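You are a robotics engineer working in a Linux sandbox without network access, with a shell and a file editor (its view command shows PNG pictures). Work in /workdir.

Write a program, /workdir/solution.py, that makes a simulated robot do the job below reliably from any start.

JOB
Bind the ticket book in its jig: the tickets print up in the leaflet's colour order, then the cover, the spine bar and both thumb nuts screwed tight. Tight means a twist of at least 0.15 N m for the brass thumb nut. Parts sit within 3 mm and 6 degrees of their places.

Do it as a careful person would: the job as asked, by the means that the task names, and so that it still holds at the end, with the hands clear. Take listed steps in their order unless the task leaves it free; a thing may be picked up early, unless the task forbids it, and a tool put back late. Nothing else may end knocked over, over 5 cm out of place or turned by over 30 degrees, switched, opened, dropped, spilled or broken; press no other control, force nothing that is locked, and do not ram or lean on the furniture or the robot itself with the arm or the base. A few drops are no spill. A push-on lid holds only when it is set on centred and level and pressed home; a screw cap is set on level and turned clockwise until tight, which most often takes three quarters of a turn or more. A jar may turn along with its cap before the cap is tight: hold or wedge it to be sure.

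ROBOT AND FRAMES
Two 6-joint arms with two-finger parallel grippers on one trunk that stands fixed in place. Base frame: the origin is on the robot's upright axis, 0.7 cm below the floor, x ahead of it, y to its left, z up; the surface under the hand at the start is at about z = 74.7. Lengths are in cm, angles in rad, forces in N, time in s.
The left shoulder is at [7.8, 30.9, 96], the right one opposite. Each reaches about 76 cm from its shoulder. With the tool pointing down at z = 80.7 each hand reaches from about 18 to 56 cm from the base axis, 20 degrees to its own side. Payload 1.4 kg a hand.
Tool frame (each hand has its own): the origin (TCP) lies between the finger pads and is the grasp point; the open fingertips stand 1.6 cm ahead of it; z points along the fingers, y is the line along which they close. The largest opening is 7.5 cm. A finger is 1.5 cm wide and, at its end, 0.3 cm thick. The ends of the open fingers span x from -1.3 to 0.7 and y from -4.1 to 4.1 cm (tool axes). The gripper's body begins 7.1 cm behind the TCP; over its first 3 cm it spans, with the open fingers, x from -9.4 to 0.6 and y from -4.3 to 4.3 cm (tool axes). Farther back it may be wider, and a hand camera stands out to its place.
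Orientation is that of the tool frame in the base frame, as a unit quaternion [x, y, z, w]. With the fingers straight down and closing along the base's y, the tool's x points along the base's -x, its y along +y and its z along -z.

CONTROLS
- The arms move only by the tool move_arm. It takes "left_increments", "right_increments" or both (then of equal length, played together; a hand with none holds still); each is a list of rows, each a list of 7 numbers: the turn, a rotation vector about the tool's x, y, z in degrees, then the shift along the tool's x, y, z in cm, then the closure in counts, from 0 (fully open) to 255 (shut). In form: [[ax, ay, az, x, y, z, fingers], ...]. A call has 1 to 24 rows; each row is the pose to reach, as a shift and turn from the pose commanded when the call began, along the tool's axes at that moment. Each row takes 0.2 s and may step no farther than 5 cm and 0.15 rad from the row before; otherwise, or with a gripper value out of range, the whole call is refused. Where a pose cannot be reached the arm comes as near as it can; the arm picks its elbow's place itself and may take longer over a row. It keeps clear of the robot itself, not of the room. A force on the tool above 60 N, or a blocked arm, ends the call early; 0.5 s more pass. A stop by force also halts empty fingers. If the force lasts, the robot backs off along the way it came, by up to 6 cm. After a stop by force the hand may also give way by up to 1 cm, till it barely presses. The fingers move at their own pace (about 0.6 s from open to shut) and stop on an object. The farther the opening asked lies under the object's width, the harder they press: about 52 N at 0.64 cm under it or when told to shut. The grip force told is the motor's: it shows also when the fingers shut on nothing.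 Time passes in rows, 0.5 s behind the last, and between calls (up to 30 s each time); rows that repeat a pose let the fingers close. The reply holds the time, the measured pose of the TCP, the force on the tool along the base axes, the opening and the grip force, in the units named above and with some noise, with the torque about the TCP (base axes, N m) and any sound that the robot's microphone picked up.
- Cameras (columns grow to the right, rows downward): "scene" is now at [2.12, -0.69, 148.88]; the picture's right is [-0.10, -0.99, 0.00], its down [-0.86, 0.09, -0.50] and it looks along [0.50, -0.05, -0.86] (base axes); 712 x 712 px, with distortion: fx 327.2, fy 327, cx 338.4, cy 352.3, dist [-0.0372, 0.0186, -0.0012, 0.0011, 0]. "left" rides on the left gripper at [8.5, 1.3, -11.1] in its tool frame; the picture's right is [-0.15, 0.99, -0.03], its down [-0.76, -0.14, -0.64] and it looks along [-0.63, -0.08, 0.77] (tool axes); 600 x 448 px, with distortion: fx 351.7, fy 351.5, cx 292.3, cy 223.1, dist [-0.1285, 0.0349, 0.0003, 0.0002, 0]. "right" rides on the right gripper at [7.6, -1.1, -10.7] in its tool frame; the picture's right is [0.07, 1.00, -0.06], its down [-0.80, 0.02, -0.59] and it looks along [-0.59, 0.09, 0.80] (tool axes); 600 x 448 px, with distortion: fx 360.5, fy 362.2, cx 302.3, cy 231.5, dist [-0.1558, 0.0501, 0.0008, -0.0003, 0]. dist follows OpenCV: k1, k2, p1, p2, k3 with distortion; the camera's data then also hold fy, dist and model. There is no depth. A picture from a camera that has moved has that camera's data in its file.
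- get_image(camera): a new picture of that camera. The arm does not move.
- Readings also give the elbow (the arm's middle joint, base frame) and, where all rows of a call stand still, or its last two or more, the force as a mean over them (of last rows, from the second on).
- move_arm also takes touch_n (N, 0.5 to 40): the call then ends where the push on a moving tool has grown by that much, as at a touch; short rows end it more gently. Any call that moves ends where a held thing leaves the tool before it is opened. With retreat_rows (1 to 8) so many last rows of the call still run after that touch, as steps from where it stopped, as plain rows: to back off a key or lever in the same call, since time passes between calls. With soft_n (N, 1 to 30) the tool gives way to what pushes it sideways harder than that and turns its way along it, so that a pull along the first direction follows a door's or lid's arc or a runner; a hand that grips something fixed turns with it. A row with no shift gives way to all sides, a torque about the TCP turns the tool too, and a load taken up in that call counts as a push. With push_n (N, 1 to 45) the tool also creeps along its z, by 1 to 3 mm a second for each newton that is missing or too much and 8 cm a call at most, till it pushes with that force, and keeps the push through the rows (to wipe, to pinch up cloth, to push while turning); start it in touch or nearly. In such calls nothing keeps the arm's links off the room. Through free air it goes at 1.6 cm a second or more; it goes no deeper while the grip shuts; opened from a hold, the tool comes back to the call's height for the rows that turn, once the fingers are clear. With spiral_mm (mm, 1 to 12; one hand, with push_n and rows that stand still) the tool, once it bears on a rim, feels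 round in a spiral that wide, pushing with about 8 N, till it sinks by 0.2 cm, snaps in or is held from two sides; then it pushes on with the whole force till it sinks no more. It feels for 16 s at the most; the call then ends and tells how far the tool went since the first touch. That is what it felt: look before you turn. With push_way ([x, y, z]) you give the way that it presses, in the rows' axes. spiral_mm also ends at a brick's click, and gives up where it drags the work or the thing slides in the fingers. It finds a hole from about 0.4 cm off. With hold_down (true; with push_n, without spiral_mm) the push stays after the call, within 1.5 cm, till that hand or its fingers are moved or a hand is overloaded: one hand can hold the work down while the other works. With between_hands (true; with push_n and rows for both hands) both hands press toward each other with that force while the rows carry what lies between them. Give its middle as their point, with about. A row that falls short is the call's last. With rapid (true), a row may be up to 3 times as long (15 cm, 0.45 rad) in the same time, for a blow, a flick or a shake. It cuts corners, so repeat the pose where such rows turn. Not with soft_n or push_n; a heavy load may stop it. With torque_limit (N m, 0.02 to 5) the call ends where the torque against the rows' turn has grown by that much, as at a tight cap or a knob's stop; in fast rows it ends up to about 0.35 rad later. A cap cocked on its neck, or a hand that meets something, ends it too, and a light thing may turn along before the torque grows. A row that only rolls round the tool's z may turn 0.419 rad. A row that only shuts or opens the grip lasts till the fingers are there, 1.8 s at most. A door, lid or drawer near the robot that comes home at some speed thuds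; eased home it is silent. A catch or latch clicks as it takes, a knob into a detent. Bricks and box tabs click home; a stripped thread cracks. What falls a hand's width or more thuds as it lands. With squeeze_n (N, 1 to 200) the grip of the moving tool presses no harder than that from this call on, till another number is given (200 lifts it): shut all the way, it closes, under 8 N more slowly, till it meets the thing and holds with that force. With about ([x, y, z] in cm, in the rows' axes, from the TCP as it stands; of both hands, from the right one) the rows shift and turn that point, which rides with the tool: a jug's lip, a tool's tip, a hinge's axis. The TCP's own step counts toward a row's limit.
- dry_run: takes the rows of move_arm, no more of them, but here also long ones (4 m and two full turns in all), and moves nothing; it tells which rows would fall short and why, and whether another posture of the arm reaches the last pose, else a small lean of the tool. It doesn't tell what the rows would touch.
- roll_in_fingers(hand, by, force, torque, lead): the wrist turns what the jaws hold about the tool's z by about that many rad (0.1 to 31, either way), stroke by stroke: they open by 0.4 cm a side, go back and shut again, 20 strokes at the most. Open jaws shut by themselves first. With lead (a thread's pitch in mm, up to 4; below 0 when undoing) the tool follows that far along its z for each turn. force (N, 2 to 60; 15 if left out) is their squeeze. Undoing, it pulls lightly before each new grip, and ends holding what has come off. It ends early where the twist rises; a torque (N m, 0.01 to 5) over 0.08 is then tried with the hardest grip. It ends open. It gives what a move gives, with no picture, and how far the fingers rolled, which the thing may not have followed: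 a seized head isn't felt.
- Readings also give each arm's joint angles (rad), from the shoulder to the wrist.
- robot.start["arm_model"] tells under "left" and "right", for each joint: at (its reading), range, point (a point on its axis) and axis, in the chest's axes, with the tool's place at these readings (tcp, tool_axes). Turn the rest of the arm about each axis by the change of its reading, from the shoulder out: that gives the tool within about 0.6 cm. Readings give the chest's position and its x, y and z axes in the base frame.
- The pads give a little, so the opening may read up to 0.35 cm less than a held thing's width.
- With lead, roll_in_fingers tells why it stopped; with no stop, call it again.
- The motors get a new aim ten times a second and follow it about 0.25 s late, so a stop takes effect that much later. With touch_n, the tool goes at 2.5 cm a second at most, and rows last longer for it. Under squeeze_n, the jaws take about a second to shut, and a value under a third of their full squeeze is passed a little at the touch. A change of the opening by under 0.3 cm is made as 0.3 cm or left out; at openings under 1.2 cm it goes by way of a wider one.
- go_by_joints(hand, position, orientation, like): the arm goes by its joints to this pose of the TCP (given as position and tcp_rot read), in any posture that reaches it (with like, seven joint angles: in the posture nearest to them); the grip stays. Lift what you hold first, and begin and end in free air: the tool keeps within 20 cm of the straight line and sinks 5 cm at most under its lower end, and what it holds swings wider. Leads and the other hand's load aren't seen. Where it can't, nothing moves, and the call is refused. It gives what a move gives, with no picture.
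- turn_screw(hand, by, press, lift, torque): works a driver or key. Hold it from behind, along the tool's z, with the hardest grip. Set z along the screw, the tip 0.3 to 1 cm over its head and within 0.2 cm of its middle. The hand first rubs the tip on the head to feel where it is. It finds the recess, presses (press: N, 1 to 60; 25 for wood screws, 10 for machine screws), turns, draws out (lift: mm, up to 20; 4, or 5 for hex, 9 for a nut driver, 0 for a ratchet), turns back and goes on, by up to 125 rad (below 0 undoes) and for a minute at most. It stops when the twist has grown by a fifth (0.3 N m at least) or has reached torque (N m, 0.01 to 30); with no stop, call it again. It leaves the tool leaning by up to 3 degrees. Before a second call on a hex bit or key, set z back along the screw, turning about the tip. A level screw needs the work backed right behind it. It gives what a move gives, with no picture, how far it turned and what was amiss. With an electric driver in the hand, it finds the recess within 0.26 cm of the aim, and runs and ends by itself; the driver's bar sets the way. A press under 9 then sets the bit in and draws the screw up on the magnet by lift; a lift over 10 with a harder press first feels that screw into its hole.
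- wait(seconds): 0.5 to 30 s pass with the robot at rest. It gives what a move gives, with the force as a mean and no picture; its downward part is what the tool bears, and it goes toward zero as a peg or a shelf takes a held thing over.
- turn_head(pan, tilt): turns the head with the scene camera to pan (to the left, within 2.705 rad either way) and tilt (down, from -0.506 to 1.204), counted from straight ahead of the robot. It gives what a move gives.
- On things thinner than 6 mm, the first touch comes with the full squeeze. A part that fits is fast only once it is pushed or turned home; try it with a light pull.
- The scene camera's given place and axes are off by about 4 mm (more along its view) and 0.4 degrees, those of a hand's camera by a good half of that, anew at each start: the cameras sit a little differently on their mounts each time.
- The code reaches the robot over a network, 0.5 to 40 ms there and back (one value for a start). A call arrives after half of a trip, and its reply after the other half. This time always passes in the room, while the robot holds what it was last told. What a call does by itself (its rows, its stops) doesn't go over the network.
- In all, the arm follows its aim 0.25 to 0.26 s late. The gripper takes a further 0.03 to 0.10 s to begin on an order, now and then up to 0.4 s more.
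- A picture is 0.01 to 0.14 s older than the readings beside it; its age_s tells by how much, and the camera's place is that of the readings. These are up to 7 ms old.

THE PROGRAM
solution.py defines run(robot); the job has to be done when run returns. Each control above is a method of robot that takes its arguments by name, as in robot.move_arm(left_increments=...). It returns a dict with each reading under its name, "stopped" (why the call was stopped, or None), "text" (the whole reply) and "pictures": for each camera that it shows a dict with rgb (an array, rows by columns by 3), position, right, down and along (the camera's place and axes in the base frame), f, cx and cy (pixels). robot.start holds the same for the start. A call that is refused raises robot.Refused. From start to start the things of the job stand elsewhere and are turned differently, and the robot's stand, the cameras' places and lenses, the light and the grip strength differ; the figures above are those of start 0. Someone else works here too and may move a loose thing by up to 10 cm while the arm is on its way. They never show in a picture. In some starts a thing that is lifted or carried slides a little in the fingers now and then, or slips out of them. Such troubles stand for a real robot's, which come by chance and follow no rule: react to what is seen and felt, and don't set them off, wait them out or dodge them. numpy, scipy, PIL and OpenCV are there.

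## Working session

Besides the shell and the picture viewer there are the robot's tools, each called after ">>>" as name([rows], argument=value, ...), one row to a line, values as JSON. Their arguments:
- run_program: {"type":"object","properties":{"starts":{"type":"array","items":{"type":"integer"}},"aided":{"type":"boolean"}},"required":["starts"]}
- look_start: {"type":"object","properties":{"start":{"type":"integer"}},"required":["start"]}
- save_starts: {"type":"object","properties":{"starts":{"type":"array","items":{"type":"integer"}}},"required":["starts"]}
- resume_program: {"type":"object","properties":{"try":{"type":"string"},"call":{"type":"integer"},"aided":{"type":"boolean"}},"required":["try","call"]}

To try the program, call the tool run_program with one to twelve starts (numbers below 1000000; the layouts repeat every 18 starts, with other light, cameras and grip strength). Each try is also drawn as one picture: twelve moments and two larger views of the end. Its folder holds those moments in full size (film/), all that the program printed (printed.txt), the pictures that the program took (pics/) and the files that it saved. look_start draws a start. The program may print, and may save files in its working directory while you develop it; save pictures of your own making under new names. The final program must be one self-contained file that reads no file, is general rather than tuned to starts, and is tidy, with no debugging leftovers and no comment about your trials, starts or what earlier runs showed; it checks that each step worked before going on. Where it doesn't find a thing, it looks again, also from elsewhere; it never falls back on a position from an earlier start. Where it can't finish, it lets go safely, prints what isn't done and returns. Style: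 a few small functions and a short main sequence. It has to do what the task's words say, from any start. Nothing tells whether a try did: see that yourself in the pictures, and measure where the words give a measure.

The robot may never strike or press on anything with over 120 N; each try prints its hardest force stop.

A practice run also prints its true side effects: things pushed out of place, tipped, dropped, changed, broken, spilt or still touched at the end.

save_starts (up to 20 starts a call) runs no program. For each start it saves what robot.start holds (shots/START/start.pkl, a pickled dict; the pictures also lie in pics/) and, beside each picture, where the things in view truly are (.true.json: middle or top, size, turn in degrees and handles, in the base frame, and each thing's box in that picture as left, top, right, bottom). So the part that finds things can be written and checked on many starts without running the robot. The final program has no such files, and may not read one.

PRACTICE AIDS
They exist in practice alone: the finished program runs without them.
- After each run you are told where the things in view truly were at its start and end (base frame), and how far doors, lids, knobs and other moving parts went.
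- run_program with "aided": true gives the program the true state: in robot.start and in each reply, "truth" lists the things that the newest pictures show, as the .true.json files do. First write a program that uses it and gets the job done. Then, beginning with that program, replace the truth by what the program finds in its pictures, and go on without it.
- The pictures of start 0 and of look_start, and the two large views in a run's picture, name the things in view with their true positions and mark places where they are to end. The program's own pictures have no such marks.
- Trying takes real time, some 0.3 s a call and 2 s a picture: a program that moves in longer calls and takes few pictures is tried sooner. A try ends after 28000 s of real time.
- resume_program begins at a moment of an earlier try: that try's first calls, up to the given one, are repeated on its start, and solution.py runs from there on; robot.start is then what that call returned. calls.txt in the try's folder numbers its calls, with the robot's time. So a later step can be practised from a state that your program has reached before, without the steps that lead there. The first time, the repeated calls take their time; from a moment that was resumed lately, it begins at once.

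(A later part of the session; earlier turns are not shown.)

```bash
cd /workdir; cat > my/ld.py <<'E'
import json,pickle,numpy as np
def things(s):
    th={}
    for c in ['scene','left','right']:
        t=json.load(open(f'/workdir/shots/{s}/pics/000_{c}.true.json'))
        for x in t['things']: th[(x['name'],tuple(x['centre']))]=x
    return list(th.values())
def start(s): return pickle.load(open(f'/workdir/shots/{s}/start.pkl','rb'))
E
python3 -c "
import sys; sys.path.insert(0,'my')
from ld import *
import os
for s in sorted(map(int,os.listdir('shots')),key=lambda s:(s%18,s)):
    o=[]
    for x in things(s):
        if x['name'] in('ticket book back','spine bar','brass thumb nut','ticket book leaflet'): o.append(f\"{x['name'].split()[-1]} {x['centre']} {x['yaw']:.0f}\"+(f\" TILT{x['tilt']}\" if x['tilt'] else '')+(f\" {x['size'][0]}\" if 'back' in x['name'] else ''))
        elif x['tilt']: o.append(f\"{x['name']} TILT{x['tilt']}\")
    print(s,'; '.join(o).replace(', ',','))
"
```

```text
0 bar [31.4,-4.8,76.0] 36; nut [27.6,-29.9,76.1] 155; nut [25.7,14.0,76.1] 69; back [43.2,-7.4,77.9] -89 11.5; leaflet [67.4,-7.3,87.9] -91
18 bar [31.4,-4.8,76.0] 36; nut [27.6,-29.9,76.1] 155; nut [25.7,14.0,76.1] 69; back [43.2,-7.4,77.9] -89 11.5; leaflet [67.4,-7.3,87.9] -91
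1 bar [22.4,-22.2,75.8] -112; nut [53.1,2.5,75.9] 91; nut [51.5,-8.0,75.9] -148; back [41.7,-5.3,77.8] -96 12.1; leaflet [70.1,-7.2,87.7] -105
19 bar [22.4,-22.2,75.8] -112; nut [53.1,2.5,75.9] 91; nut [51.5,-8.0,75.9] -148; back [41.7,-5.3,77.8] -96 12.1; leaflet [70.1,-7.2,87.7] -105
2 bar [55.6,-11.3,76.0] 76; nut [39.3,39.7,76.1] 95; nut [29.3,-28.6,76.1] 120; back [50.0,5.7,78.0] -96 11.9
20 bar [55.6,-11.3,76.0] 76; nut [39.3,39.7,76.1] 95; nut [29.3,-28.6,76.1] 120; back [50.0,5.7,78.0] -96 11.9
3 bar [54.9,21.6,74.8] 102; nut [41.8,-19.7,74.9] -132; nut [38.4,-2.3,74.9] -165; back [57.7,3.8,76.8] -92 11.8
21 bar [54.9,21.6,74.8] 102; nut [41.8,-19.7,74.9] -132; nut [38.4,-2.3,74.9] -165
39 bar [54.9,21.6,74.8] 102; nut [41.8,-19.7,74.9] -132; nut [38.4,-2.3,74.9] -165
57 bar [54.9,21.6,74.8] 102; nut [41.8,-19.7,74.9] -132; nut [38.4,-2.3,74.9] -165
4 bar [55.6,-26.4,74.9] -87; nut [45.3,5.5,75.0] -42; nut [30.1,-17.0,75.0] 81; back [48.0,-9.0,77.0] -96 12.2; leaflet [75.4,-16.9,86.8] -99
22 bar [55.6,-26.4,74.9] -87; nut [45.3,5.5,75.0] -42; nut [30.1,-17.0,75.0] 81; back [48.0,-9.0,77.0] -96 12.2
5 bar [26.9,11.1,75.5] -53; nut [54.3,12.4,75.6] -61; nut [28.9,3.3,75.6] -39; back [44.8,-8.1,77.5] -91 12.0; leaflet [69.8,-0.8,87.4] -95
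23 bar [26.9,11.1,75.5] -53; nut [54.3,12.4,75.6] -61; nut [28.9,3.3,75.6] -39; back [44.8,-8.1,77.5] -91 12.0
6 bar [35.0,-8.0,76.2] 97; nut [48.3,-20.3,76.3] -12; nut [37.7,-25.2,76.3] -167
24 bar [35.0,-8.0,76.2] 97; nut [48.3,-20.3,76.3] -12; nut [37.7,-25.2,76.3] -167
7 bar [60.3,21.9,74.4] -86; nut [33.3,-12.4,74.5] -58; nut [61.0,9.1,74.5] -82; back [51.1,11.5,76.3] -87 11.8
25 bar [60.3,21.9,74.4] -86; nut [33.3,-12.4,74.5] -58; nut [61.0,9.1,74.5] -82; back [51.1,11.5,76.3] -87 11.8
8 bar [26.3,5.6,74.1] -69 TILT17; nut [29.4,21.9,74.4] -158; nut [56.5,-13.0,74.4] 50; back [47.8,0.3,76.4] -87 11.9; leaflet [74.2,9.5,86.3] -86
26 bar [26.3,5.6,74.1] -69 TILT17; nut [29.4,21.9,74.4] -158; nut [56.5,-13.0,74.4] 50; back [47.8,0.3,76.4] -87 11.9; leaflet [74.2,9.5,86.3] -86
9 bar [35.0,1.1,75.7] 68; nut [26.9,-1.8,75.8] 122; nut [24.8,4.6,75.2] 61 TILT42; back [45.4,0.5,77.7] -91 11.7
27 bar [35.0,1.1,75.7] 68; nut [26.9,-1.8,75.8] 122; nut [24.8,4.6,75.2] 61 TILT42; back [45.4,0.5,77.7] -91 11.7
10 bar [32.3,12.0,76.0] 80; nut [32.2,-8.8,76.1] 170; nut [36.0,16.8,76.1] -40; back [44.5,13.4,78.0] -84 11.5
28 bar [32.3,12.0,76.0] 80; nut [32.2,-8.8,76.1] 170; nut [36.1,16.8,76.1] -40; back [44.5,13.4,78.0] -84 11.5
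11 bar [36.8,-23.5,75.4] 84; nut [50.4,-1.2,75.5] -125; nut [65.6,-6.2,75.5] -76; back [54.8,-10.9,77.5] -94 12.1
29 bar [36.7,-23.6,75.4] 84; nut [50.4,-1.2,75.5] -125; nut [65.6,-6.2,75.5] -76; back [54.8,-10.9,77.5] -95 12.1
12 bar [33.0,10.4,75.6] -94; nut [51.8,24.1,75.7] -54; nut [26.3,8.1,75.7] 106; back [44.6,12.6,77.5] -86 11.6
30 bar [33.0,10.5,75.6] -94; nut [51.8,24.1,75.7] -54; nut [26.3,8.1,75.7] 106; back [44.6,12.6,77.5] -86 11.6; leaflet [72.0,4.8,87.5] -74
13 bar [61.1,4.9,74.8] -87; nut [31.3,8.0,74.9] -162; nut [35.8,-12.8,74.9] -134; back [48.9,-6.0,76.9] -97 12.3
31 bar [61.1,4.9,74.8] -87; nut [31.3,8.0,74.9] -162; nut [35.8,-12.8,74.9] -134; back [48.9,-6.0,76.9] -97 12.3
14 bar [57.0,-7.9,75.5] 100; nut [35.0,2.6,75.6] 135; nut [39.8,39.2,75.6] 180; back [46.2,9.8,77.5] -86 11.7
32 bar [57.0,-7.9,75.5] 100; nut [35.0,2.6,75.6] 135; nut [39.8,39.2,75.6] -180; back [46.2,9.9,77.5] -85 11.7; leaflet [71.3,22.2,87.5] -97
15 bar [55.5,-16.3,75.2] 85; nut [42.2,4.3,75.3] -128; nut [31.4,2.9,75.3] -73; back [49.2,5.2,77.1] -95 11.6
33 bar [55.5,-16.2,75.2] 85; nut [42.2,4.3,75.3] -128; nut [31.3,2.9,75.3] -73; back [49.2,5.2,77.1] -95 11.6
16 bar [40.4,-13.1,74.5] -174; nut [41.3,-9.4,74.6] -86; nut [58.5,-1.1,74.6] -174; back [49.9,-8.4,76.4] -91 11.6
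34 bar [40.4,-13.1,74.5] -174; nut [41.3,-9.4,74.6] -86; nut [58.5,-1.1,74.6] -174; back [49.9,-8.4,76.4] -91 11.6
17 bar [28.4,8.3,75.3] -103; nut [54.0,15.1,75.3] 17; nut [28.7,-22.2,75.3] 159; back [48.6,7.6,77.3] -94 12.1
35 bar [28.4,8.3,75.3] -103; nut [54.0,15.1,75.3] 17; nut [28.7,-22.2,75.3] 159; back [48.6,7.6,77.3] -94 12.1
```

```bash
cd /workdir; cat > my/kin.py <<'E'
import numpy as np
from scipy.spatial.transform import Rotation as Rot
def fk(m,q,all=False):
    R=np.eye(3); t=np.zeros(3); out=[]
    for a,p,ax,qi in zip(m['at'],m['point'],m['axis'],q):
        ax=np.array(ax,float); p=np.array(p,float)
        out.append((R@p+t+[0,0,96],R@ax))
        if not ax.any(): continue
        r=Rot.from_rotvec(ax/np.linalg.norm(ax)*(qi-a)).as_matrix()
        t=t+R@(p-r@p); R=R@r
    P=R@np.array(m['tcp'])+t+[0,0,96]; RR=R@np.array(m['tool_axes']).T
    return (P,RR,out) if all else (P,RR)
E
python3 -c "
import sys; sys.path.insert(0,'my')
from ld import *; from kin import *
np.set_printoptions(precision=3,suppress=True)
for s in [0,1,20]:
  st=start(s)
  for h in ['left','right']:
    m=st['arm_model'][h]
    P,R,o=fk(m,[0,0,0,np.pi/2,np.pi/2,np.pi/2,0],True)
    print(s,h,P,R.ravel())
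    if s<2:
      for p,a in o: print('   ',p,a)
    P,R=fk(m,st[h+'_joint angles']); print(P,st[h+'_position'],Rot.from_matrix(R).as_quat(),st[h+'_tcp_rot'])
for s in [0,18]:
    print([(x['name'][:3],x['centre'][:2],x['yaw']) for x in things(s) if 'gift' in x['name']])
"
```

```text
0 left [ 28.093  30.002 104.376] [-1. -0. -0. -0.  1. -0.  0. -0. -1.]
    [ 6.   30.   91.91] [ 0.  0. -1.]
    [ 7.995 29.998 96.   ] [-0.  1.  0.]
    [ 7.995 29.998 96.   ] [0. 0. 0.]
    [  8.     30.002 122.396] [-0.  1.  0.]
    [ 32.501  29.994 128.405] [-0.  1. -0.]
    [ 36.451  29.997 120.999] [ 1. -0. -0.]
    [ 32.497  29.998 117.473] [0. 0. 1.]
[28.019 43.833 97.315] [28.0, 43.86, 97.32] [-0.003  1.    -0.001 -0.007] [-0.003, 1.0, -0.001, -0.008]
0 right [ 28.099 -29.999 104.37 ] [-1.  0. -0.  0.  1.  0.  0.  0. -1.]
    [  6.   -30.    91.91] [0. 0. 1.]
    [  7.999 -29.999  96.   ] [0. 1. 0.]
    [  7.999 -29.999  96.   ] [0. 0. 0.]
    [  7.998 -29.999 122.4  ] [ 0.  1. -0.]
    [ 32.502 -30.004 128.398] [ 0.  1. -0.]
    [ 36.447 -30.002 121.001] [-1.  0.  0.]
    [ 32.498 -29.998 117.467] [-0.  0. -1.]
[ 32.998 -21.349  97.532] [33.0, -21.39, 97.52] [-0.004  1.     0.006 -0.   ] [-0.004, 1.0, 0.006, -0.001]
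1 left [ 28.098  30.003 104.364] [-1.  0.  0.  0.  1.  0. -0.  0. -1.]
    [ 6.   30.   91.91] [ 0.  0. -1.]
    [ 8.004 29.999 96.   ] [0. 1. 0.]
    [ 8.004 29.999 96.   ] [0. 0. 0.]
    [  8.004  29.996 122.399] [0. 1. 0.]
    [ 32.499  29.996 128.402] [0. 1. 0.]
    [ 36.451  29.995 120.995] [ 1. -0.  0.]
    [ 32.499  30.002 117.471] [-0. -0.  1.]
[ 28.763  16.92  100.501] [28.72, 16.92, 100.5] [ 0.003  1.    -0.006 -0.001] [0.002, 1.0, -0.006, -0.002]
1 right [ 28.097 -29.996 104.372] [-1.  0.  0.  0.  1.  0. -0.  0. -1.]
    [  6.   -30.    91.91] [0. 0. 1.]
    [  7.995 -30.     96.   ] [0. 1. 0.]
    [  7.995 -30.     96.   ] [0. 0. 0.]
    [  8.004 -30.004 122.4  ] [ 0.  1. -0.]
    [ 32.503 -30.    128.399] [ 0.  1. -0.]
    [ 36.455 -30.008 121.002] [-1.  0. -0.]
    [ 32.498 -30.003 117.469] [ 0.  0. -1.]
[ 30.598 -12.799  97.415] [30.62, -12.82, 97.36] [-0.005  1.     0.006 -0.   ] [-0.005, 1.0, 0.005, -0.001]
20 left [ 28.106  30.004 104.372] [-1. -0. -0. -0.  1. -0.  0. -0. -1.]
[ 30.689  12.822 100.774] [30.71, 12.79, 100.74] [ 0.005  1.    -0.007  0.   ] [0.005, 1.0, -0.007, 0.0]
20 right [ 28.105 -29.994 104.37 ] [-1.  0.  0.  0.  1.  0.  0.  0. -1.]
[ 30.393 -13.153  97.57 ] [30.37, -13.18, 97.6] [-0.007  1.     0.006 -0.002] [-0.006, 1.0, 0.006, -0.003]
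[('red', [34.9, -36.6], 72.0), ('ora', [44.8, 21.0], 87.0), ('yel', [44.7, 7.4], 78.0), ('gre', [46.4, -22.2], -84.0), ('blu', [33.7, 20.9], -103.0), ('pur', [34.5, 7.6], -100.0), ('pin', [34.6, -21.9], -86.0)]
[('red', [34.9, -36.6], 72.0), ('ora', [44.8, 21.0], 87.0), ('yel', [44.7, 7.4], 78.0), ('gre', [46.4, -22.2], -84.0), ('blu', [33.7, 20.9], -103.0), ('pur', [34.5, 7.6], -100.0), ('pin', [34.6, -21.9], -86.0)]
```

```bash
cd /workdir; cat > my/base0.py <<'E'
import pickle, time
import numpy as np
from scipy.spatial.transform import Rotation as Rot
np.set_printoptions(precision=2, suppress=True, linewidth=160)
DOWN = np.diag([-1., 1, -1])
def rz(d): return Rot.from_euler('z', d, degrees=True).as_matrix()
def ry(d): return Rot.from_euler('y', d, degrees=True).as_matrix()
def rx(d): return Rot.from_euler('x', d, degrees=True).as_matrix()
class B:
    def __init__(s, robot):
        s.r = robot; s.last = robot.start; s.log = []; s.g = {'left': 0, 'right': 0}
    def pose(s, h):
        return np.array(s.last[h + '_position']), Rot.from_quat(s.last[h + '_tcp_rot']).as_matrix()
    def rows(s, h, rows, **k):
        s.last = s.r.move_arm(**{h + '_increments': [[float(v) for v in r] for r in rows]}, **k)
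        if s.last['stopped']: print('STOP', s.last['stopped'])
        return s.last
    def go(s, h, P, R, step=4., hold=0, **k):
        for _ in range(3):
            p, r = s.pose(h)
            d = r.T @ (np.array(P) - p); w = Rot.from_matrix(r.T @ R).as_rotvec()
            n = int(max(1, np.ceil(np.linalg.norm(d) / step), np.ceil(np.linalg.norm(w) / .14)))
            m = min(n, 24 - hold)
            rows = [[*np.degrees(w * i / n), *(d * i / n), s.g[h]] for i in range(1, m + 1)]
            s.rows(h, rows + rows[-1:] * hold, **k)
            if m == n or s.last['stopped']: break
        p, r = s.pose(h)
        print(h, 'go', np.array(P), 'err', p - P, np.degrees(Rot.from_matrix(r @ R.T).as_rotvec()), 'F', s.last[h + '_contact_force'], 't', s.last['time'])
    def pic(s, c, tag=''):
        r = s.r.get_image(camera=c); s.last = r
        s.log.append((tag, c, r)); return r['pictures'][c]
    def save(s): pickle.dump(s.log, open('log.pkl', 'wb'))
E
cat my/base0.py > solution.py; cat >> solution.py <<'E'
def run(robot):
    import os; print(os.getcwd(), os.listdir('.'))
    b = B(robot)
    R = rz(90) @ DOWN
    t0=time.time()
    b.go('right', [43.2, -7.4, 90], R); print(b.last['text']); print(b.last.keys(), b.last['pictures'].keys(), time.time()-t0)
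    b.go('right', [43.2, -7.4, 90], R)
    b.go('right', [43.2, -7.4, 90], R)
    b.pic('right'); print(b.last['text'][-600:], time.time()-t0)
    b.go('right', [43.2, -7.4, 83], R)
    b.go('right', [43.2, -7.4, 83], R)
    b.pic('right')
    L = rz(-90) @ DOWN
    b.go('left', [44.7, 9, 81], L)
    b.go('left', [44.7, 9, 81], L)
    b.pic('left'); b.pic('scene')
    for ax in range(3):
        for sg in (1, 1, 1, 1, 1, -1, -1, -1, -1, -1, -1, -1,-1,1,1,1):
            d = np.zeros(3); d[ax] = .1 * sg
            b.rows('right', [[0, 0, 0, *d, 0]])
            print(ax, sg, b.last['right_position'], b.last['right_joint angles'], b.last['right_contact_force'], b.last['time'])
    b.go('right', [27.6, -29.9, 80.5], DOWN)
    b.go('right', [27.6, -29.9, 80.5], DOWN)
    b.pic('right')
    b.g['right']=255; b.go('right', [27.6, -29.9, 80.5], DOWN, hold=3)
    b.pic('right')
    b.go('left', [41, -7.4, 84], ry(-30)@DOWN)
    b.go('left', [41, -7.4, 82], ry(-30)@DOWN)
    b.pic('left')
    b.save()
E
```

```text
(no output)
```

>>> run_program(starts=[0], aided=true)

```text
start 0: the program crashed; ended at 5 s after 4 calls; force stops 0; side effects: none; picture: runs/003_start0/film.png
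truly, at the start (base frame, cm): red gift ticket middle [34.9, -36.6, 76.4], turned 72.0 degrees; orange gift ticket middle [44.8, 21.0, 76.4], turned 87.0 degrees; yellow gift ticket middle [44.7, 7.4, 76.4], turned 78.0 degrees; green gift ticket middle [46.4, -22.2, 76.4], turned -84.0 degrees; blue gift ticket middle [33.7, 20.9, 76.4], turned -103.0 degrees; purple gift ticket middle [34.5, 7.6, 76.4], turned -100.0 degrees; pink gift ticket middle [34.6, -21.9, 76.4], turned -86.0 degrees; ticket book cover middle [46.4, -36.2, 76.4], turned -114.0 degrees; spine bar middle [31.4, -4.8, 76.0], turned 36.0 degrees; brass thumb nut middle [27.6, -29.9, 76.1], turned 155.0 degrees; brass thumb nut middle [25.7, 14.0, 76.1], turned 69.0 degrees; grey project board middle [38.6, -7.5, 75.8], turned -89.0 degrees; ticket book back middle [43.2, -7.4, 77.9], turned -89.0 degrees; pack of backing boards middle [51.1, 63.6, 75.5], turned -11.0 degrees; ticket book leaflet middle [67.4, -7.3, 87.9], turned -91.0 degrees
truly, at the end (base frame, cm): orange gift ticket middle [44.8, 21.0, 76.4], turned 87.0 degrees; yellow gift ticket middle [44.7, 7.4, 76.4], turned 78.0 degrees; green gift ticket middle [46.4, -22.2, 76.4], turned -84.0 degrees; blue gift ticket middle [33.7, 20.9, 76.4], turned -103.0 degrees; purple gift ticket middle [34.5, 7.6, 76.4], turned -100.0 degrees; pink gift ticket middle [34.6, -21.9, 76.4], turned -86.0 degrees; spine bar middle [31.4, -4.8, 76.0], turned 36.0 degrees; brass thumb nut middle [27.6, -29.9, 76.1], turned 155.0 degrees; brass thumb nut middle [25.7, 14.0, 76.1], turned 69.0 degrees; ticket book back middle [43.2, -7.4, 77.9], turned -89.0 degrees; grey project board middle [38.6, -7.5, 75.8], turned -89.0 degrees; ticket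 book leaflet middle [67.4, -7.3, 87.9], turned -91.0 degrees; pack of backing boards middle [51.1, 63.6, 75.5], turned -11.0 degrees
/workdir/runs/003_start0 ['.link', 'solution.py', 'printed.txt', 'pics']
right go [43.2 -7.4 90. ] err [-0.37 -0.2   0.37] [ 0.89 -0.24 -2.75] F [-8.0, -5.4, -2.4] t 3.0
time: 3.0
left_position: [28.01, 43.85, 97.32]
left_tcp_rot: [-0.003, 1.0, -0.001, -0.008]
left_contact_force: [-0.8, -0.1, 0.1]
left_torque: [0.01, 0.0, 0.03]
left_grip_width: 7.49
left_gripper_force: 0.0
left_joint angles: [-0.48, 0.112, 0.0, 1.737, 1.307, 1.576, -0.475]
left_elbow: [10.39, 32.31, 122.2]
right_position: [42.83, -7.6, 90.37]
right_tcp_rot: [-0.69, 0.724, 0.004, 0.007]
right_contact_force: [-8.0, -5.4, -2.4]
right_torque: [0.05, 0.03, -0.03]
right_grip_width: 7.49
right_gripper_force: 0.0
right_joint angles: [0.621, 0.761, 0.0, 1.077, 1.292, 1.56, -0.901]
right_elbow: [22.38, -18.21, 115.11]
right joints allow a turn about the tool's z of: [3.142, -1.047]
chest position: [-0.01, -0.01, 96.01]
chest axes: [[1.0, 0.0, 0.0], [0.0, 1.0, 0.0], [0.0, 0.0, 1.0]]
head pan, tilt: [-0.101, 1.042]
dict_keys(['stopped', 'text', 'time', 'left_position', 'left_tcp_rot', 'left_contact_force', 'left_torque', 'left_grip_width', 'left_gripper_force', 'left_joint angles', 'left_elbow', 'right_position', 'right_tcp_rot', 'right_contact_force', 'right_torque', 'right_grip_width', 'right_gripper_force', 'right_joint angles', 'right_elbow', "right joints allow a turn about the tool's z of", 'chest position', 'chest axes', 'head pan, tilt', 'truth', 'pictures']) dict_keys([]) 1.9057848453521729
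right go [43.2 -7.4 90. ] err [0.34 0.05 0.06] [ 0.32 -0.    1.13] F [-6.6, -5.5, -1.7] t 3.7
right go [43.2 -7.4 90. ] err [0.21 0.14 0.1 ] [-0.08  0.08  1.62] F [-2.3, -1.8, 0.6] t 4.5
taken 3.952702760696411
Traceback (most recent call last):
  File "solution.py", line 42, in run
    b.go('right', [43.2, -7.4, 83], R)
    ~~~~^^^^^^^^^^^^^^^^^^^^^^^^^^^^^^
  File "solution.py", line 20, in go
    p, r = s.pose(h)
           ~~~~~~^^^
  File "solution.py", line 13, in pose
    return np.array(s.last[h + '_position']), Rot.from_quat(s.last[h + '_tcp_rot']).as_matrix()
                    ~~~~~~^^^^^^^^^^^^^^^^^
KeyError: 'right_position'
```

```bash
cd /workdir; sed -i 's/r = s.r.get_image(camera=c); s.last = r/r = {**s.last, **s.r.get_image(camera=c)}; s.last = r/' solution.py my/base0.py
```

```text
(no output)
```

>>> run_program(starts=[0], aided=true)

```text
start 0: the program ran to its end; ended at 54 s after 67 calls; force stops 0; side effects: none; picture: runs/004_start0/film.png
truly, at the start (base frame, cm): red gift ticket middle [34.9, -36.6, 76.4], turned 72.0 degrees; orange gift ticket middle [44.8, 21.0, 76.4], turned 87.0 degrees; yellow gift ticket middle [44.7, 7.4, 76.4], turned 78.0 degrees; green gift ticket middle [46.4, -22.2, 76.4], turned -84.0 degrees; blue gift ticket middle [33.7, 20.9, 76.4], turned -103.0 degrees; purple gift ticket middle [34.5, 7.6, 76.4], turned -100.0 degrees; pink gift ticket middle [34.6, -21.9, 76.4], turned -86.0 degrees; ticket book cover middle [46.4, -36.2, 76.4], turned -114.0 degrees; spine bar middle [31.4, -4.8, 76.0], turned 36.0 degrees; brass thumb nut middle [27.6, -29.9, 76.1], turned 155.0 degrees; brass thumb nut middle [25.7, 14.0, 76.1], turned 69.0 degrees; grey project board middle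 [38.6, -7.5, 75.8], turned -89.0 degrees; ticket book back middle [43.2, -7.4, 77.9], turned -89.0 degrees; pack of backing boards middle [51.1, 63.6, 75.5], turned -11.0 degrees; ticket book leaflet middle [67.4, -7.3, 87.9], turned -91.0 degrees
truly, at the end (base frame, cm): red gift ticket middle [34.9, -36.6, 76.4], turned 72.0 degrees; orange gift ticket middle [44.8, 21.0, 76.4], turned 87.0 degrees; yellow gift ticket middle [44.7, 7.4, 76.4], turned 78.0 degrees; green gift ticket middle [46.3, -22.2, 76.4], turned -84.0 degrees; blue gift ticket middle [33.7, 20.9, 76.4], turned -103.0 degrees; purple gift ticket middle [34.5, 7.6, 76.4], turned -100.0 degrees; pink gift ticket middle [34.6, -21.9, 76.4], turned -86.0 degrees; ticket book cover middle [46.4, -36.2, 76.4], turned -114.0 degrees; spine bar middle [31.4, -4.8, 76.0], turned 36.0 degrees; brass thumb nut middle [27.6, -29.9, 76.1], turned 155.0 degrees; brass thumb nut middle [25.7, 14.0, 76.1], turned 69.0 degrees; ticket book back middle [43.2, -7.4, 77.9], turned -89.0 degrees; grey project board middle [38.6, -7.5, 75.8], turned -89.0 degrees; ticket book leaflet middle [67.4, -7.3, 87.9], turned -91.0 degrees
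 0.0, 1.267, 1.016, 1.576, -0.941] [-7.0, -4.9, -0.6] 30.8
1 -1 [43.72, -7.27, 82.35] [0.625, 0.843, 0.0, 1.255, 1.019, 1.576, -0.942] [-6.9, -4.4, -0.5] 31.6
1 1 [43.7, -7.27, 82.36] [0.625, 0.843, 0.0, 1.255, 1.021, 1.576, -0.942] [-6.0, -4.2, 0.0] 32.3
1 1 [43.7, -7.25, 82.36] [0.627, 0.843, 0.0, 1.255, 1.019, 1.576, -0.941] [-4.4, -2.0, 0.2] 33.1
1 1 [43.68, -7.22, 82.38] [0.627, 0.841, 0.0, 1.255, 1.019, 1.576, -0.941] [-1.3, -1.0, 0.7] 33.8
2 1 [43.7, -7.25, 82.38] [0.627, 0.841, 0.0, 1.255, 1.019, 1.576, -0.941] [-0.8, -0.2, 0.9] 34.6
2 1 [43.71, -7.26, 82.37] [0.627, 0.843, 0.0, 1.257, 1.019, 1.576, -0.941] [-0.7, -0.2, 1.6] 35.3
2 1 [43.71, -7.24, 82.37] [0.627, 0.843, 0.0, 1.257, 1.018, 1.576, -0.941] [0.8, 0.9, 1.5] 36.1
2 1 [43.75, -7.18, 82.35] [0.627, 0.843, 0.0, 1.257, 1.016, 1.576, -0.941] [1.2, 1.0, 2.5] 36.8
2 1 [43.78, -7.19, 82.33] [0.627, 0.841, 0.0, 1.257, 1.014, 1.576, -0.941] [1.2, 1.0, 1.4] 37.6
2 -1 [43.78, -7.19, 82.33] [0.627, 0.841, 0.0, 1.257, 1.014, 1.576, -0.941] [0.3, 0.2, 1.0] 38.3
2 -1 [43.78, -7.2, 82.34] [0.627, 0.841, 0.0, 1.257, 1.014, 1.576, -0.941] [0.7, 0.1, 1.4] 39.1
2 -1 [43.78, -7.2, 82.34] [0.627, 0.841, 0.0, 1.257, 1.016, 1.576, -0.941] [0.2, 1.2, 0.8] 39.8
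2 -1 [43.76, -7.19, 82.35] [0.627, 0.841, 0.0, 1.257, 1.016, 1.576, -0.941] [-1.0, -0.8, 1.3] 40.6
2 -1 [43.76, -7.19, 82.35] [0.627, 0.841, 0.0, 1.257, 1.016, 1.576, -0.941] [-0.8, -1.0, 1.5] 41.3
2 -1 [43.75, -7.19, 82.35] [0.627, 0.841, 0.0, 1.257, 1.016, 1.576, -0.941] [-2.1, -1.5, -0.5] 42.1
2 -1 [43.73, -7.2, 82.36] [0.627, 0.841, 0.0, 1.257, 1.018, 1.576, -0.941] [-1.6, -0.7, -1.0] 42.8
2 -1 [43.64, -7.27, 82.38] [0.627, 0.841, 0.0, 1.257, 1.021, 1.576, -0.942] [-2.3, -2.1, 0.6] 43.6
2 1 [43.63, -7.28, 82.38] [0.627, 0.841, 0.0, 1.257, 1.023, 1.576, -0.942] [-3.7, -2.5, 0.2] 44.3
2 1 [43.64, -7.28, 82.37] [0.627, 0.841, 0.0, 1.257, 1.021, 1.576, -0.942] [-2.6, -1.9, -0.4] 45.1
2 1 [43.64, -7.28, 82.36] [0.627, 0.843, 0.0, 1.257, 1.021, 1.576, -0.942] [-3.4, -2.8, 1.1] 45.8
right go [ 27.6 -29.9  80.5] err [-0.5  -0.03 -0.39] [-0.8   1.72  1.26] F [3.0, 0.6, -0.7] t 48.8
right go [ 27.6 -29.9  80.5] err [ 0.12 -0.12  0.02] [-0.46 -0.57 -0.46] F [4.3, 0.6, -1.2] t 49.5
right go [ 27.6 -29.9  80.5] err [ 0.13 -0.05  0.01] [-0.11 -0.46 -0.57] F [2.5, -0.5, -1.3] t 50.9
left go [41.  -7.4 84. ] err [-0.09 -0.36  0.36] [-0.71  0.09 -3.99] F [-4.5, 6.8, -0.2] t 53.5
left go [41.  -7.4 82. ] err [-0.04  0.14  0.18] [0.36 0.34 1.76] F [-3.0, 3.1, 1.0] t 54.2
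```

```bash
cd /workdir; sed -n 25,70p runs/004_start0/printed.txt | cut -c1-200; ls runs/004_start0/pics; head -5 runs/004_start0/calls.txt | cut -c1-200; cat > my/mont.py <<'E'
import sys
from PIL import Image, ImageDraw
def mont(files,out,cols=3,scale=1.0,crop=None):
    ims=[Image.open(f).convert('RGB') for f in files]
    if crop: ims=[i.crop(crop) for i in ims]
    w,h=int(ims[0].width*scale),int(ims[0].height*scale)
    W=Image.new('RGB',(w*cols,h*((len(ims)+cols-1)//cols)))
    for i,(im,f) in enumerate(zip(ims,files)):
        im=im.resize((w,h),Image.LANCZOS); ImageDraw.Draw(im).text((3,3),f.split('/')[-1],fill=(255,255,0)); W.paste(im,((i%cols)*w,(i//cols)*h))
    W.save(out)
if __name__=='__main__':
    crop=None; a=sys.argv[1:]
    if a[0].startswith('c='): crop=tuple(map(int,a.pop(0)[2:].split(',')))
    mont(a[2:],'/workdir/my/m.png',int(a[0]),float(a[1]),crop)
E
python3 my/mont.py 3 1 runs/004_start0/pics/*{right,left}.png
```

```text
right go [43.2 -7.4 90. ] err [0.34 0.05 0.06] [ 0.32 -0.    1.13] F [-6.6, -5.5, -1.7] t 3.7
right go [43.2 -7.4 90. ] err [0.21 0.14 0.1 ] [-0.08  0.08  1.62] F [-2.3, -1.8, 0.6] t 4.5
taken 3.7930402755737305
right go [43.2 -7.4 83. ] err [-0.52 -0.34  0.55] [-1.13  0.97  0.65] F [0.4, -0.7, 0.6] t 5.5
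right go [43.2 -7.4 83. ] err [0.55 0.42 0.19] [ 0.73 -1.54  0.16] F [0.1, -0.4, 2.2] t 6.2
left go [44.7  9.  81. ] err [-4.14  7.06  3.29] [ 0.24  0.73 18.96] F [-5.4, 2.9, -0.4] t 8.8
left go [44.7  9.  81. ] err [-4.04  7.02  3.35] [ 0.16  0.65 18.3 ] F [-5.2, 2.6, 0.4] t 9.6
0 1 [43.91, -6.97, 83.13] [0.628, 0.836, 0.0, 1.236, 1.035, 1.578, -0.941] [0.1, 0.5, 1.6] 10.5
0 1 [43.82, -7.12, 82.92] [0.627, 0.836, 0.0, 1.244, 1.03, 1.576, -0.941] [0.9, 0.8, 2.3] 11.3
0 1 [43.79, -7.17, 82.87] [0.627, 0.834, 0.0, 1.248, 1.03, 1.576, -0.941] [0.8, 1.1, 1.8] 12.0
0 1 [43.75, -7.24, 82.82] [0.625, 0.834, 0.0, 1.25, 1.028, 1.576, -0.941] [2.3, -0.4, 1.7] 12.8
0 1 [43.69, -7.29, 82.76] [0.625, 0.834, 0.0, 1.253, 1.028, 1.576, -0.941] [1.7, 1.2, 1.7] 13.5
0 -1 [43.68, -7.29, 82.76] [0.625, 0.834, 0.0, 1.253, 1.03, 1.576, -0.941] [-1.0, -0.1, 1.3] 14.3
0 -1 [43.67, -7.27, 82.76] [0.627, 0.836, 0.0, 1.251, 1.03, 1.576, -0.941] [-2.2, -0.7, 1.2] 15.0
0 -1 [43.66, -7.26, 82.75] [0.627, 0.836, 0.0, 1.251, 1.03, 1.576, -0.941] [-2.3, -1.0, 0.9] 15.8
0 -1 [43.64, -7.21, 82.77] [0.627, 0.836, 0.0, 1.251, 1.03, 1.576, -0.941] [-3.9, -2.4, 0.7] 16.5
0 -1 [43.63, -7.19, 82.77] [0.628, 0.836, 0.0, 1.251, 1.03, 1.576, -0.941] [-3.6, -3.1, -0.2] 17.3
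0 -1 [43.58, -7.17, 82.69] [0.63, 0.838, 0.0, 1.251, 1.03, 1.576, -0.941] [-5.5, -2.9, 0.4] 18.0
0 -1 [43.58, -7.17, 82.69] [0.63, 0.838, 0.0, 1.251, 1.03, 1.576, -0.941] [-5.5, -3.9, -0.5] 18.8
0 -1 [43.58, -7.17, 82.69] [0.63, 0.838, 0.0, 1.251, 1.03, 1.576, -0.941] [-4.5, -3.5, 1.4] 19.5
0 1 [43.58, -7.17, 82.69] [0.63, 0.838, 0.0, 1.251, 1.03, 1.576, -0.941] [-3.9, -3.2, 0.1] 20.3
0 1 [43.63, -7.25, 82.69] [0.627, 0.838, 0.0, 1.251, 1.03, 1.576, -0.941] [-2.6, -2.3, 0.8] 21.1
0 1 [43.66, -7.27, 82.69] [0.627, 0.836, 0.0, 1.253, 1.028, 1.576, -0.941] [-0.7, 1.0, 1.0] 21.9
1 1 [43.66, -7.26, 82.7] [0.627, 0.836, 0.0, 1.253, 1.028, 1.576, -0.941] [1.4, 0.8, 1.6] 22.6
1 1 [43.68, -7.21, 82.7] [0.627, 0.836, 0.0, 1.253, 1.026, 1.576, -0.941] [1.0, 0.7, 2.6] 23.4
1 1 [43.48, -7.28, 82.47] [0.628, 0.836, 0.0, 1.262, 1.023, 1.576, -0.941] [2.8, 2.4, 1.4] 24.1
1 1 [43.38, -7.35, 82.31] [0.628, 0.836, 0.0, 1.269, 1.019, 1.576, -0.941] [2.8, 2.5, 1.3] 24.9
1 1 [43.21, -7.39, 82.18] [0.63, 0.836, 0.0, 1.276, 1.016, 1.576, -0.941] [3.4, 2.1, 1.0] 25.6
1 -1 [43.2, -7.38, 82.11] [0.63, 0.836, 0.0, 1.278, 1.014, 1.576, -0.941] [3.4, 2.1, 1.0] 26.4
1 -1 [43.22, -7.42, 82.1] [0.628, 0.836, 0.0, 1.278, 1.014, 1.576, -0.941] [-0.9, 0.2, 1.2] 27.1
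1 -1 [43.24, -7.47, 82.1] [0.628, 0.836, 0.0, 1.278, 1.014, 1.576, -0.941] [-3.0, -0.9, -0.2] 27.9
1 -1 [43.24, -7.52, 82.1] [0.627, 0.836, 0.0, 1.278, 1.016, 1.576, -0.941] [-4.5, -3.0, 0.3] 28.6
1 -1 [43.34, -7.51, 82.17] [0.627, 0.838, 0.0, 1.276, 1.016, 1.576, -0.941] [-6.7, -4.1, 0.8] 29.3
1 -1 [43.42, -7.45, 82.24] [0.627, 0.838, 0.0, 1.271, 1.016, 1.576, -0.941] [-6.9, -4.9, -1.2] 30.1
1 -1 [43.54, -7.35, 82.32] [0.627, 0.838, 0.0, 1.267, 1.016, 1.576, -0.941] [-7.0, -4.9, -0.6] 30.8
1 -1 [43.72, -7.27, 82.35] [0.625, 0.843, 0.0, 1.255, 1.019, 1.576, -0.942] [-6.9, -4.4, -0.5] 31.6
1 1 [43.7, -7.27, 82.36] [0.625, 0.843, 0.0, 1.255, 1.021, 1.576, -0.942] [-6.0, -4.2, 0.0] 32.3
1 1 [43.7, -7.25, 82.36] [0.627, 0.843, 0.0, 1.255, 1.019, 1.576, -0.941] [-4.4, -2.0, 0.2] 33.1
1 1 [43.68, -7.22, 82.38] [0.627, 0.841, 0.0, 1.255, 1.019, 1.576, -0.941] [-1.3, -1.0, 0.7] 33.8
2 1 [43.7, -7.25, 82.38] [0.627, 0.841, 0.0, 1.255, 1.019, 1.576, -0.941] [-0.8, -0.2, 0.9] 34.6
2 1 [43.71, -7.26, 82.37] [0.627, 0.843, 0.0, 1.257, 1.019, 1.576, -0.941] [-0.7, -0.2, 1.6] 35.3
2 1 [43.71, -7.24, 82.37] [0.627, 0.843, 0.0, 1.257, 1.018, 1.576, -0.941] [0.8, 0.9, 1.5] 36.1
2 1 [43.75, -7.18, 82.35] [0.627, 0.843, 0.0, 1.257, 1.016, 1.576, -0.941] [1.2, 1.0, 2.5] 36.8
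2 1 [43.78, -7.19, 82.33] [0.627, 0.841, 0.0, 1.257, 1.014, 1.576, -0.941] [1.2, 1.0, 1.4] 37.6
2 -1 [43.78, -7.19, 82.33] [0.627, 0.841, 0.0, 1.257, 1.014, 1.576, -0.941] [0.3, 0.2, 1.0] 38.3
2 -1 [43.78, -7.2, 82.34] [0.627, 0.841, 0.0, 1.257, 1.014, 1.576, -0.941] [0.7, 0.1, 1.4] 39.1
000_left.json
000_left.png
000_right.json
000_right.png
000_scene.json
000_scene.png
004_right.json
004_right.png
008_right.json
008_right.png
011_left.json
011_left.png
012_scene.json
012_scene.png
070_right.json
070_right.png
072_right.json
072_right.png
076_left.json
076_left.png
1 3.0 s move_arm
2 3.7 s move_arm
3 4.5 s move_arm
4 4.5 s get_image
5 5.5 s move_arm
```

View /workdir/my/m.png

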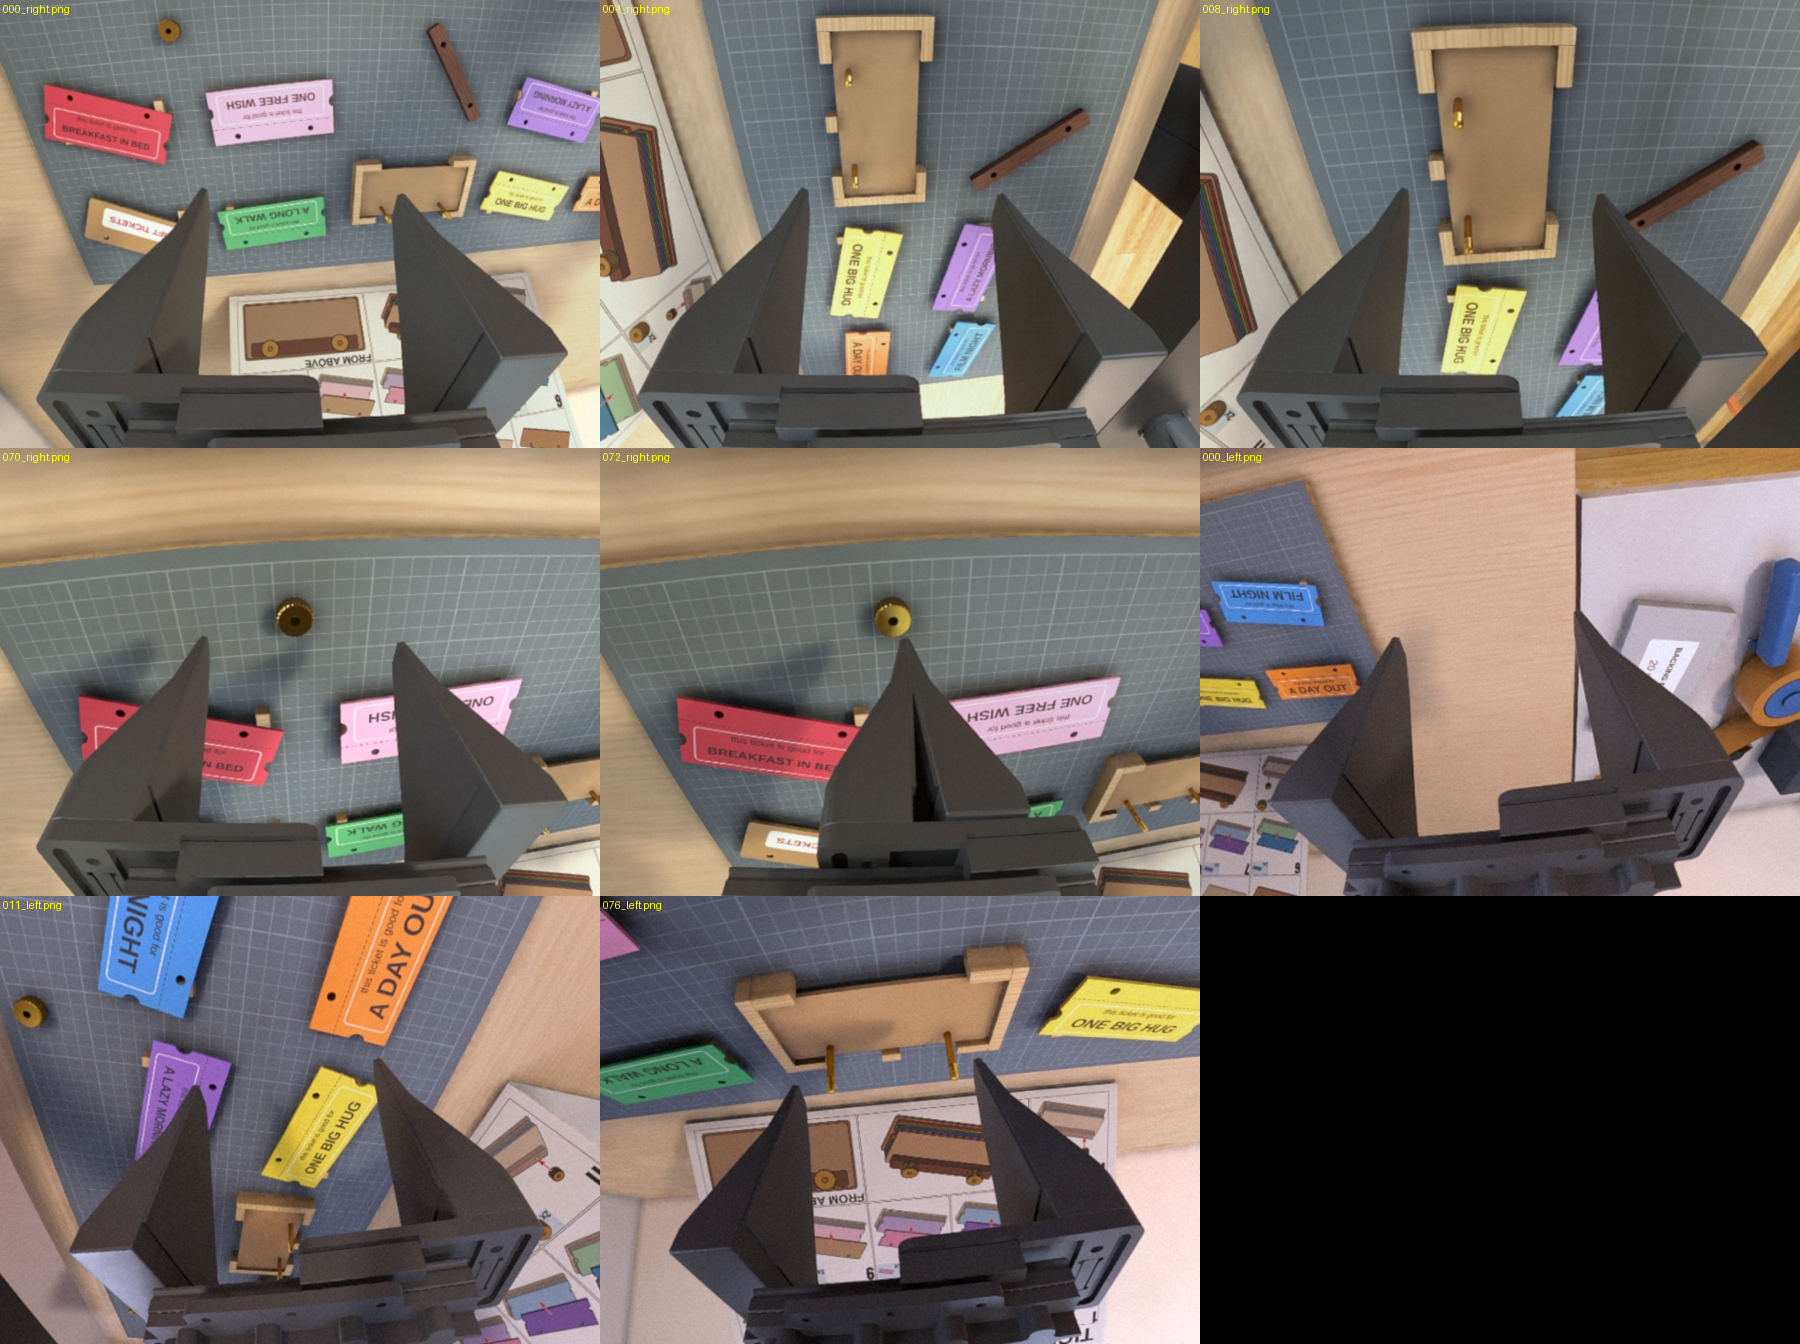

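```bash
cd /workdir; cat > my/t1.py <<'E'
import pickle,cv2,numpy as np,sys
sys.path.insert(0,'my'); from ld import *
log=pickle.load(open('runs/004_start0/log.pkl','rb'))
print(log[0][2]['truth'] if isinstance(log[0][2]['truth'],str) else str(log[0][2]['truth'])[:600])
def proj(p,X):
    R=np.array([p['right'],p['down'],p['along']]); Y=(X-p['position'])@R.T
    x=Y[...,0]/Y[...,2]; y=Y[...,1]/Y[...,2]; k1,k2,p1,p2,k3=p['dist']; r=x*x+y*y; f=1+k1*r+k2*r*r
    return np.stack([(x*f+2*p1*x*y+p2*(r+2*x*x))*p['f']+p['cx'],(y*f+p1*(r+2*y*y)+2*p2*x*y)*p['fy']+p['cy']],-1)
def rect(p,x0,x1,y0,y1,z,k):
    xs=np.arange(x1,x0,-1/k); ys=np.arange(y1,y0,-1/k)
    X=np.stack([*np.meshgrid(xs,ys,indexing='ij'),np.full((len(xs),len(ys)),z)],-1)
    return cv2.remap(p['rgb'],proj(p,X).astype('f4'),None,cv2.INTER_CUBIC)
p=start(0)['pictures']['right']
a=rect(p,20,57,-50,0,75.6,22)
b=cv2.resize(log[-1][2]['pictures']['left']['rgb'][130:210,215:375],None,fx=6.875,fy=6.875,interpolation=cv2.INTER_CUBIC)
cv2.imwrite('my/a.png',np.vstack([a,b])[...,::-1])
E
python3 my/t1.py
```

```text
[{'name': 'red gift ticket', 'centre': [34.9, -36.6, 76.4], 'size': [10.9, 4.8, 0.2], 'yaw': 72.0, 'tilt': 0, 'foot_top_z': [76.3, 76.5]}, {'name': 'orange gift ticket', 'centre': [44.8, 21.0, 76.4], 'size': [10.9, 4.8, 0.2], 'yaw': 87.0, 'tilt': 0, 'foot_top_z': [76.3, 76.5]}, {'name': 'yellow gift ticket', 'centre': [44.7, 7.4, 76.4], 'size': [10.9, 4.8, 0.2], 'yaw': 78.0, 'tilt': 0, 'foot_top_z': [76.3, 76.5]}, {'name': 'green gift ticket', 'centre': [46.4, -22.2, 76.4], 'size': [10.9, 4.8, 0.2], 'yaw': -84.0, 'tilt': 0, 'foot_top_z': [76.3, 76.5]}, {'name': 'blue gift ticket', 'centre': [3
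```

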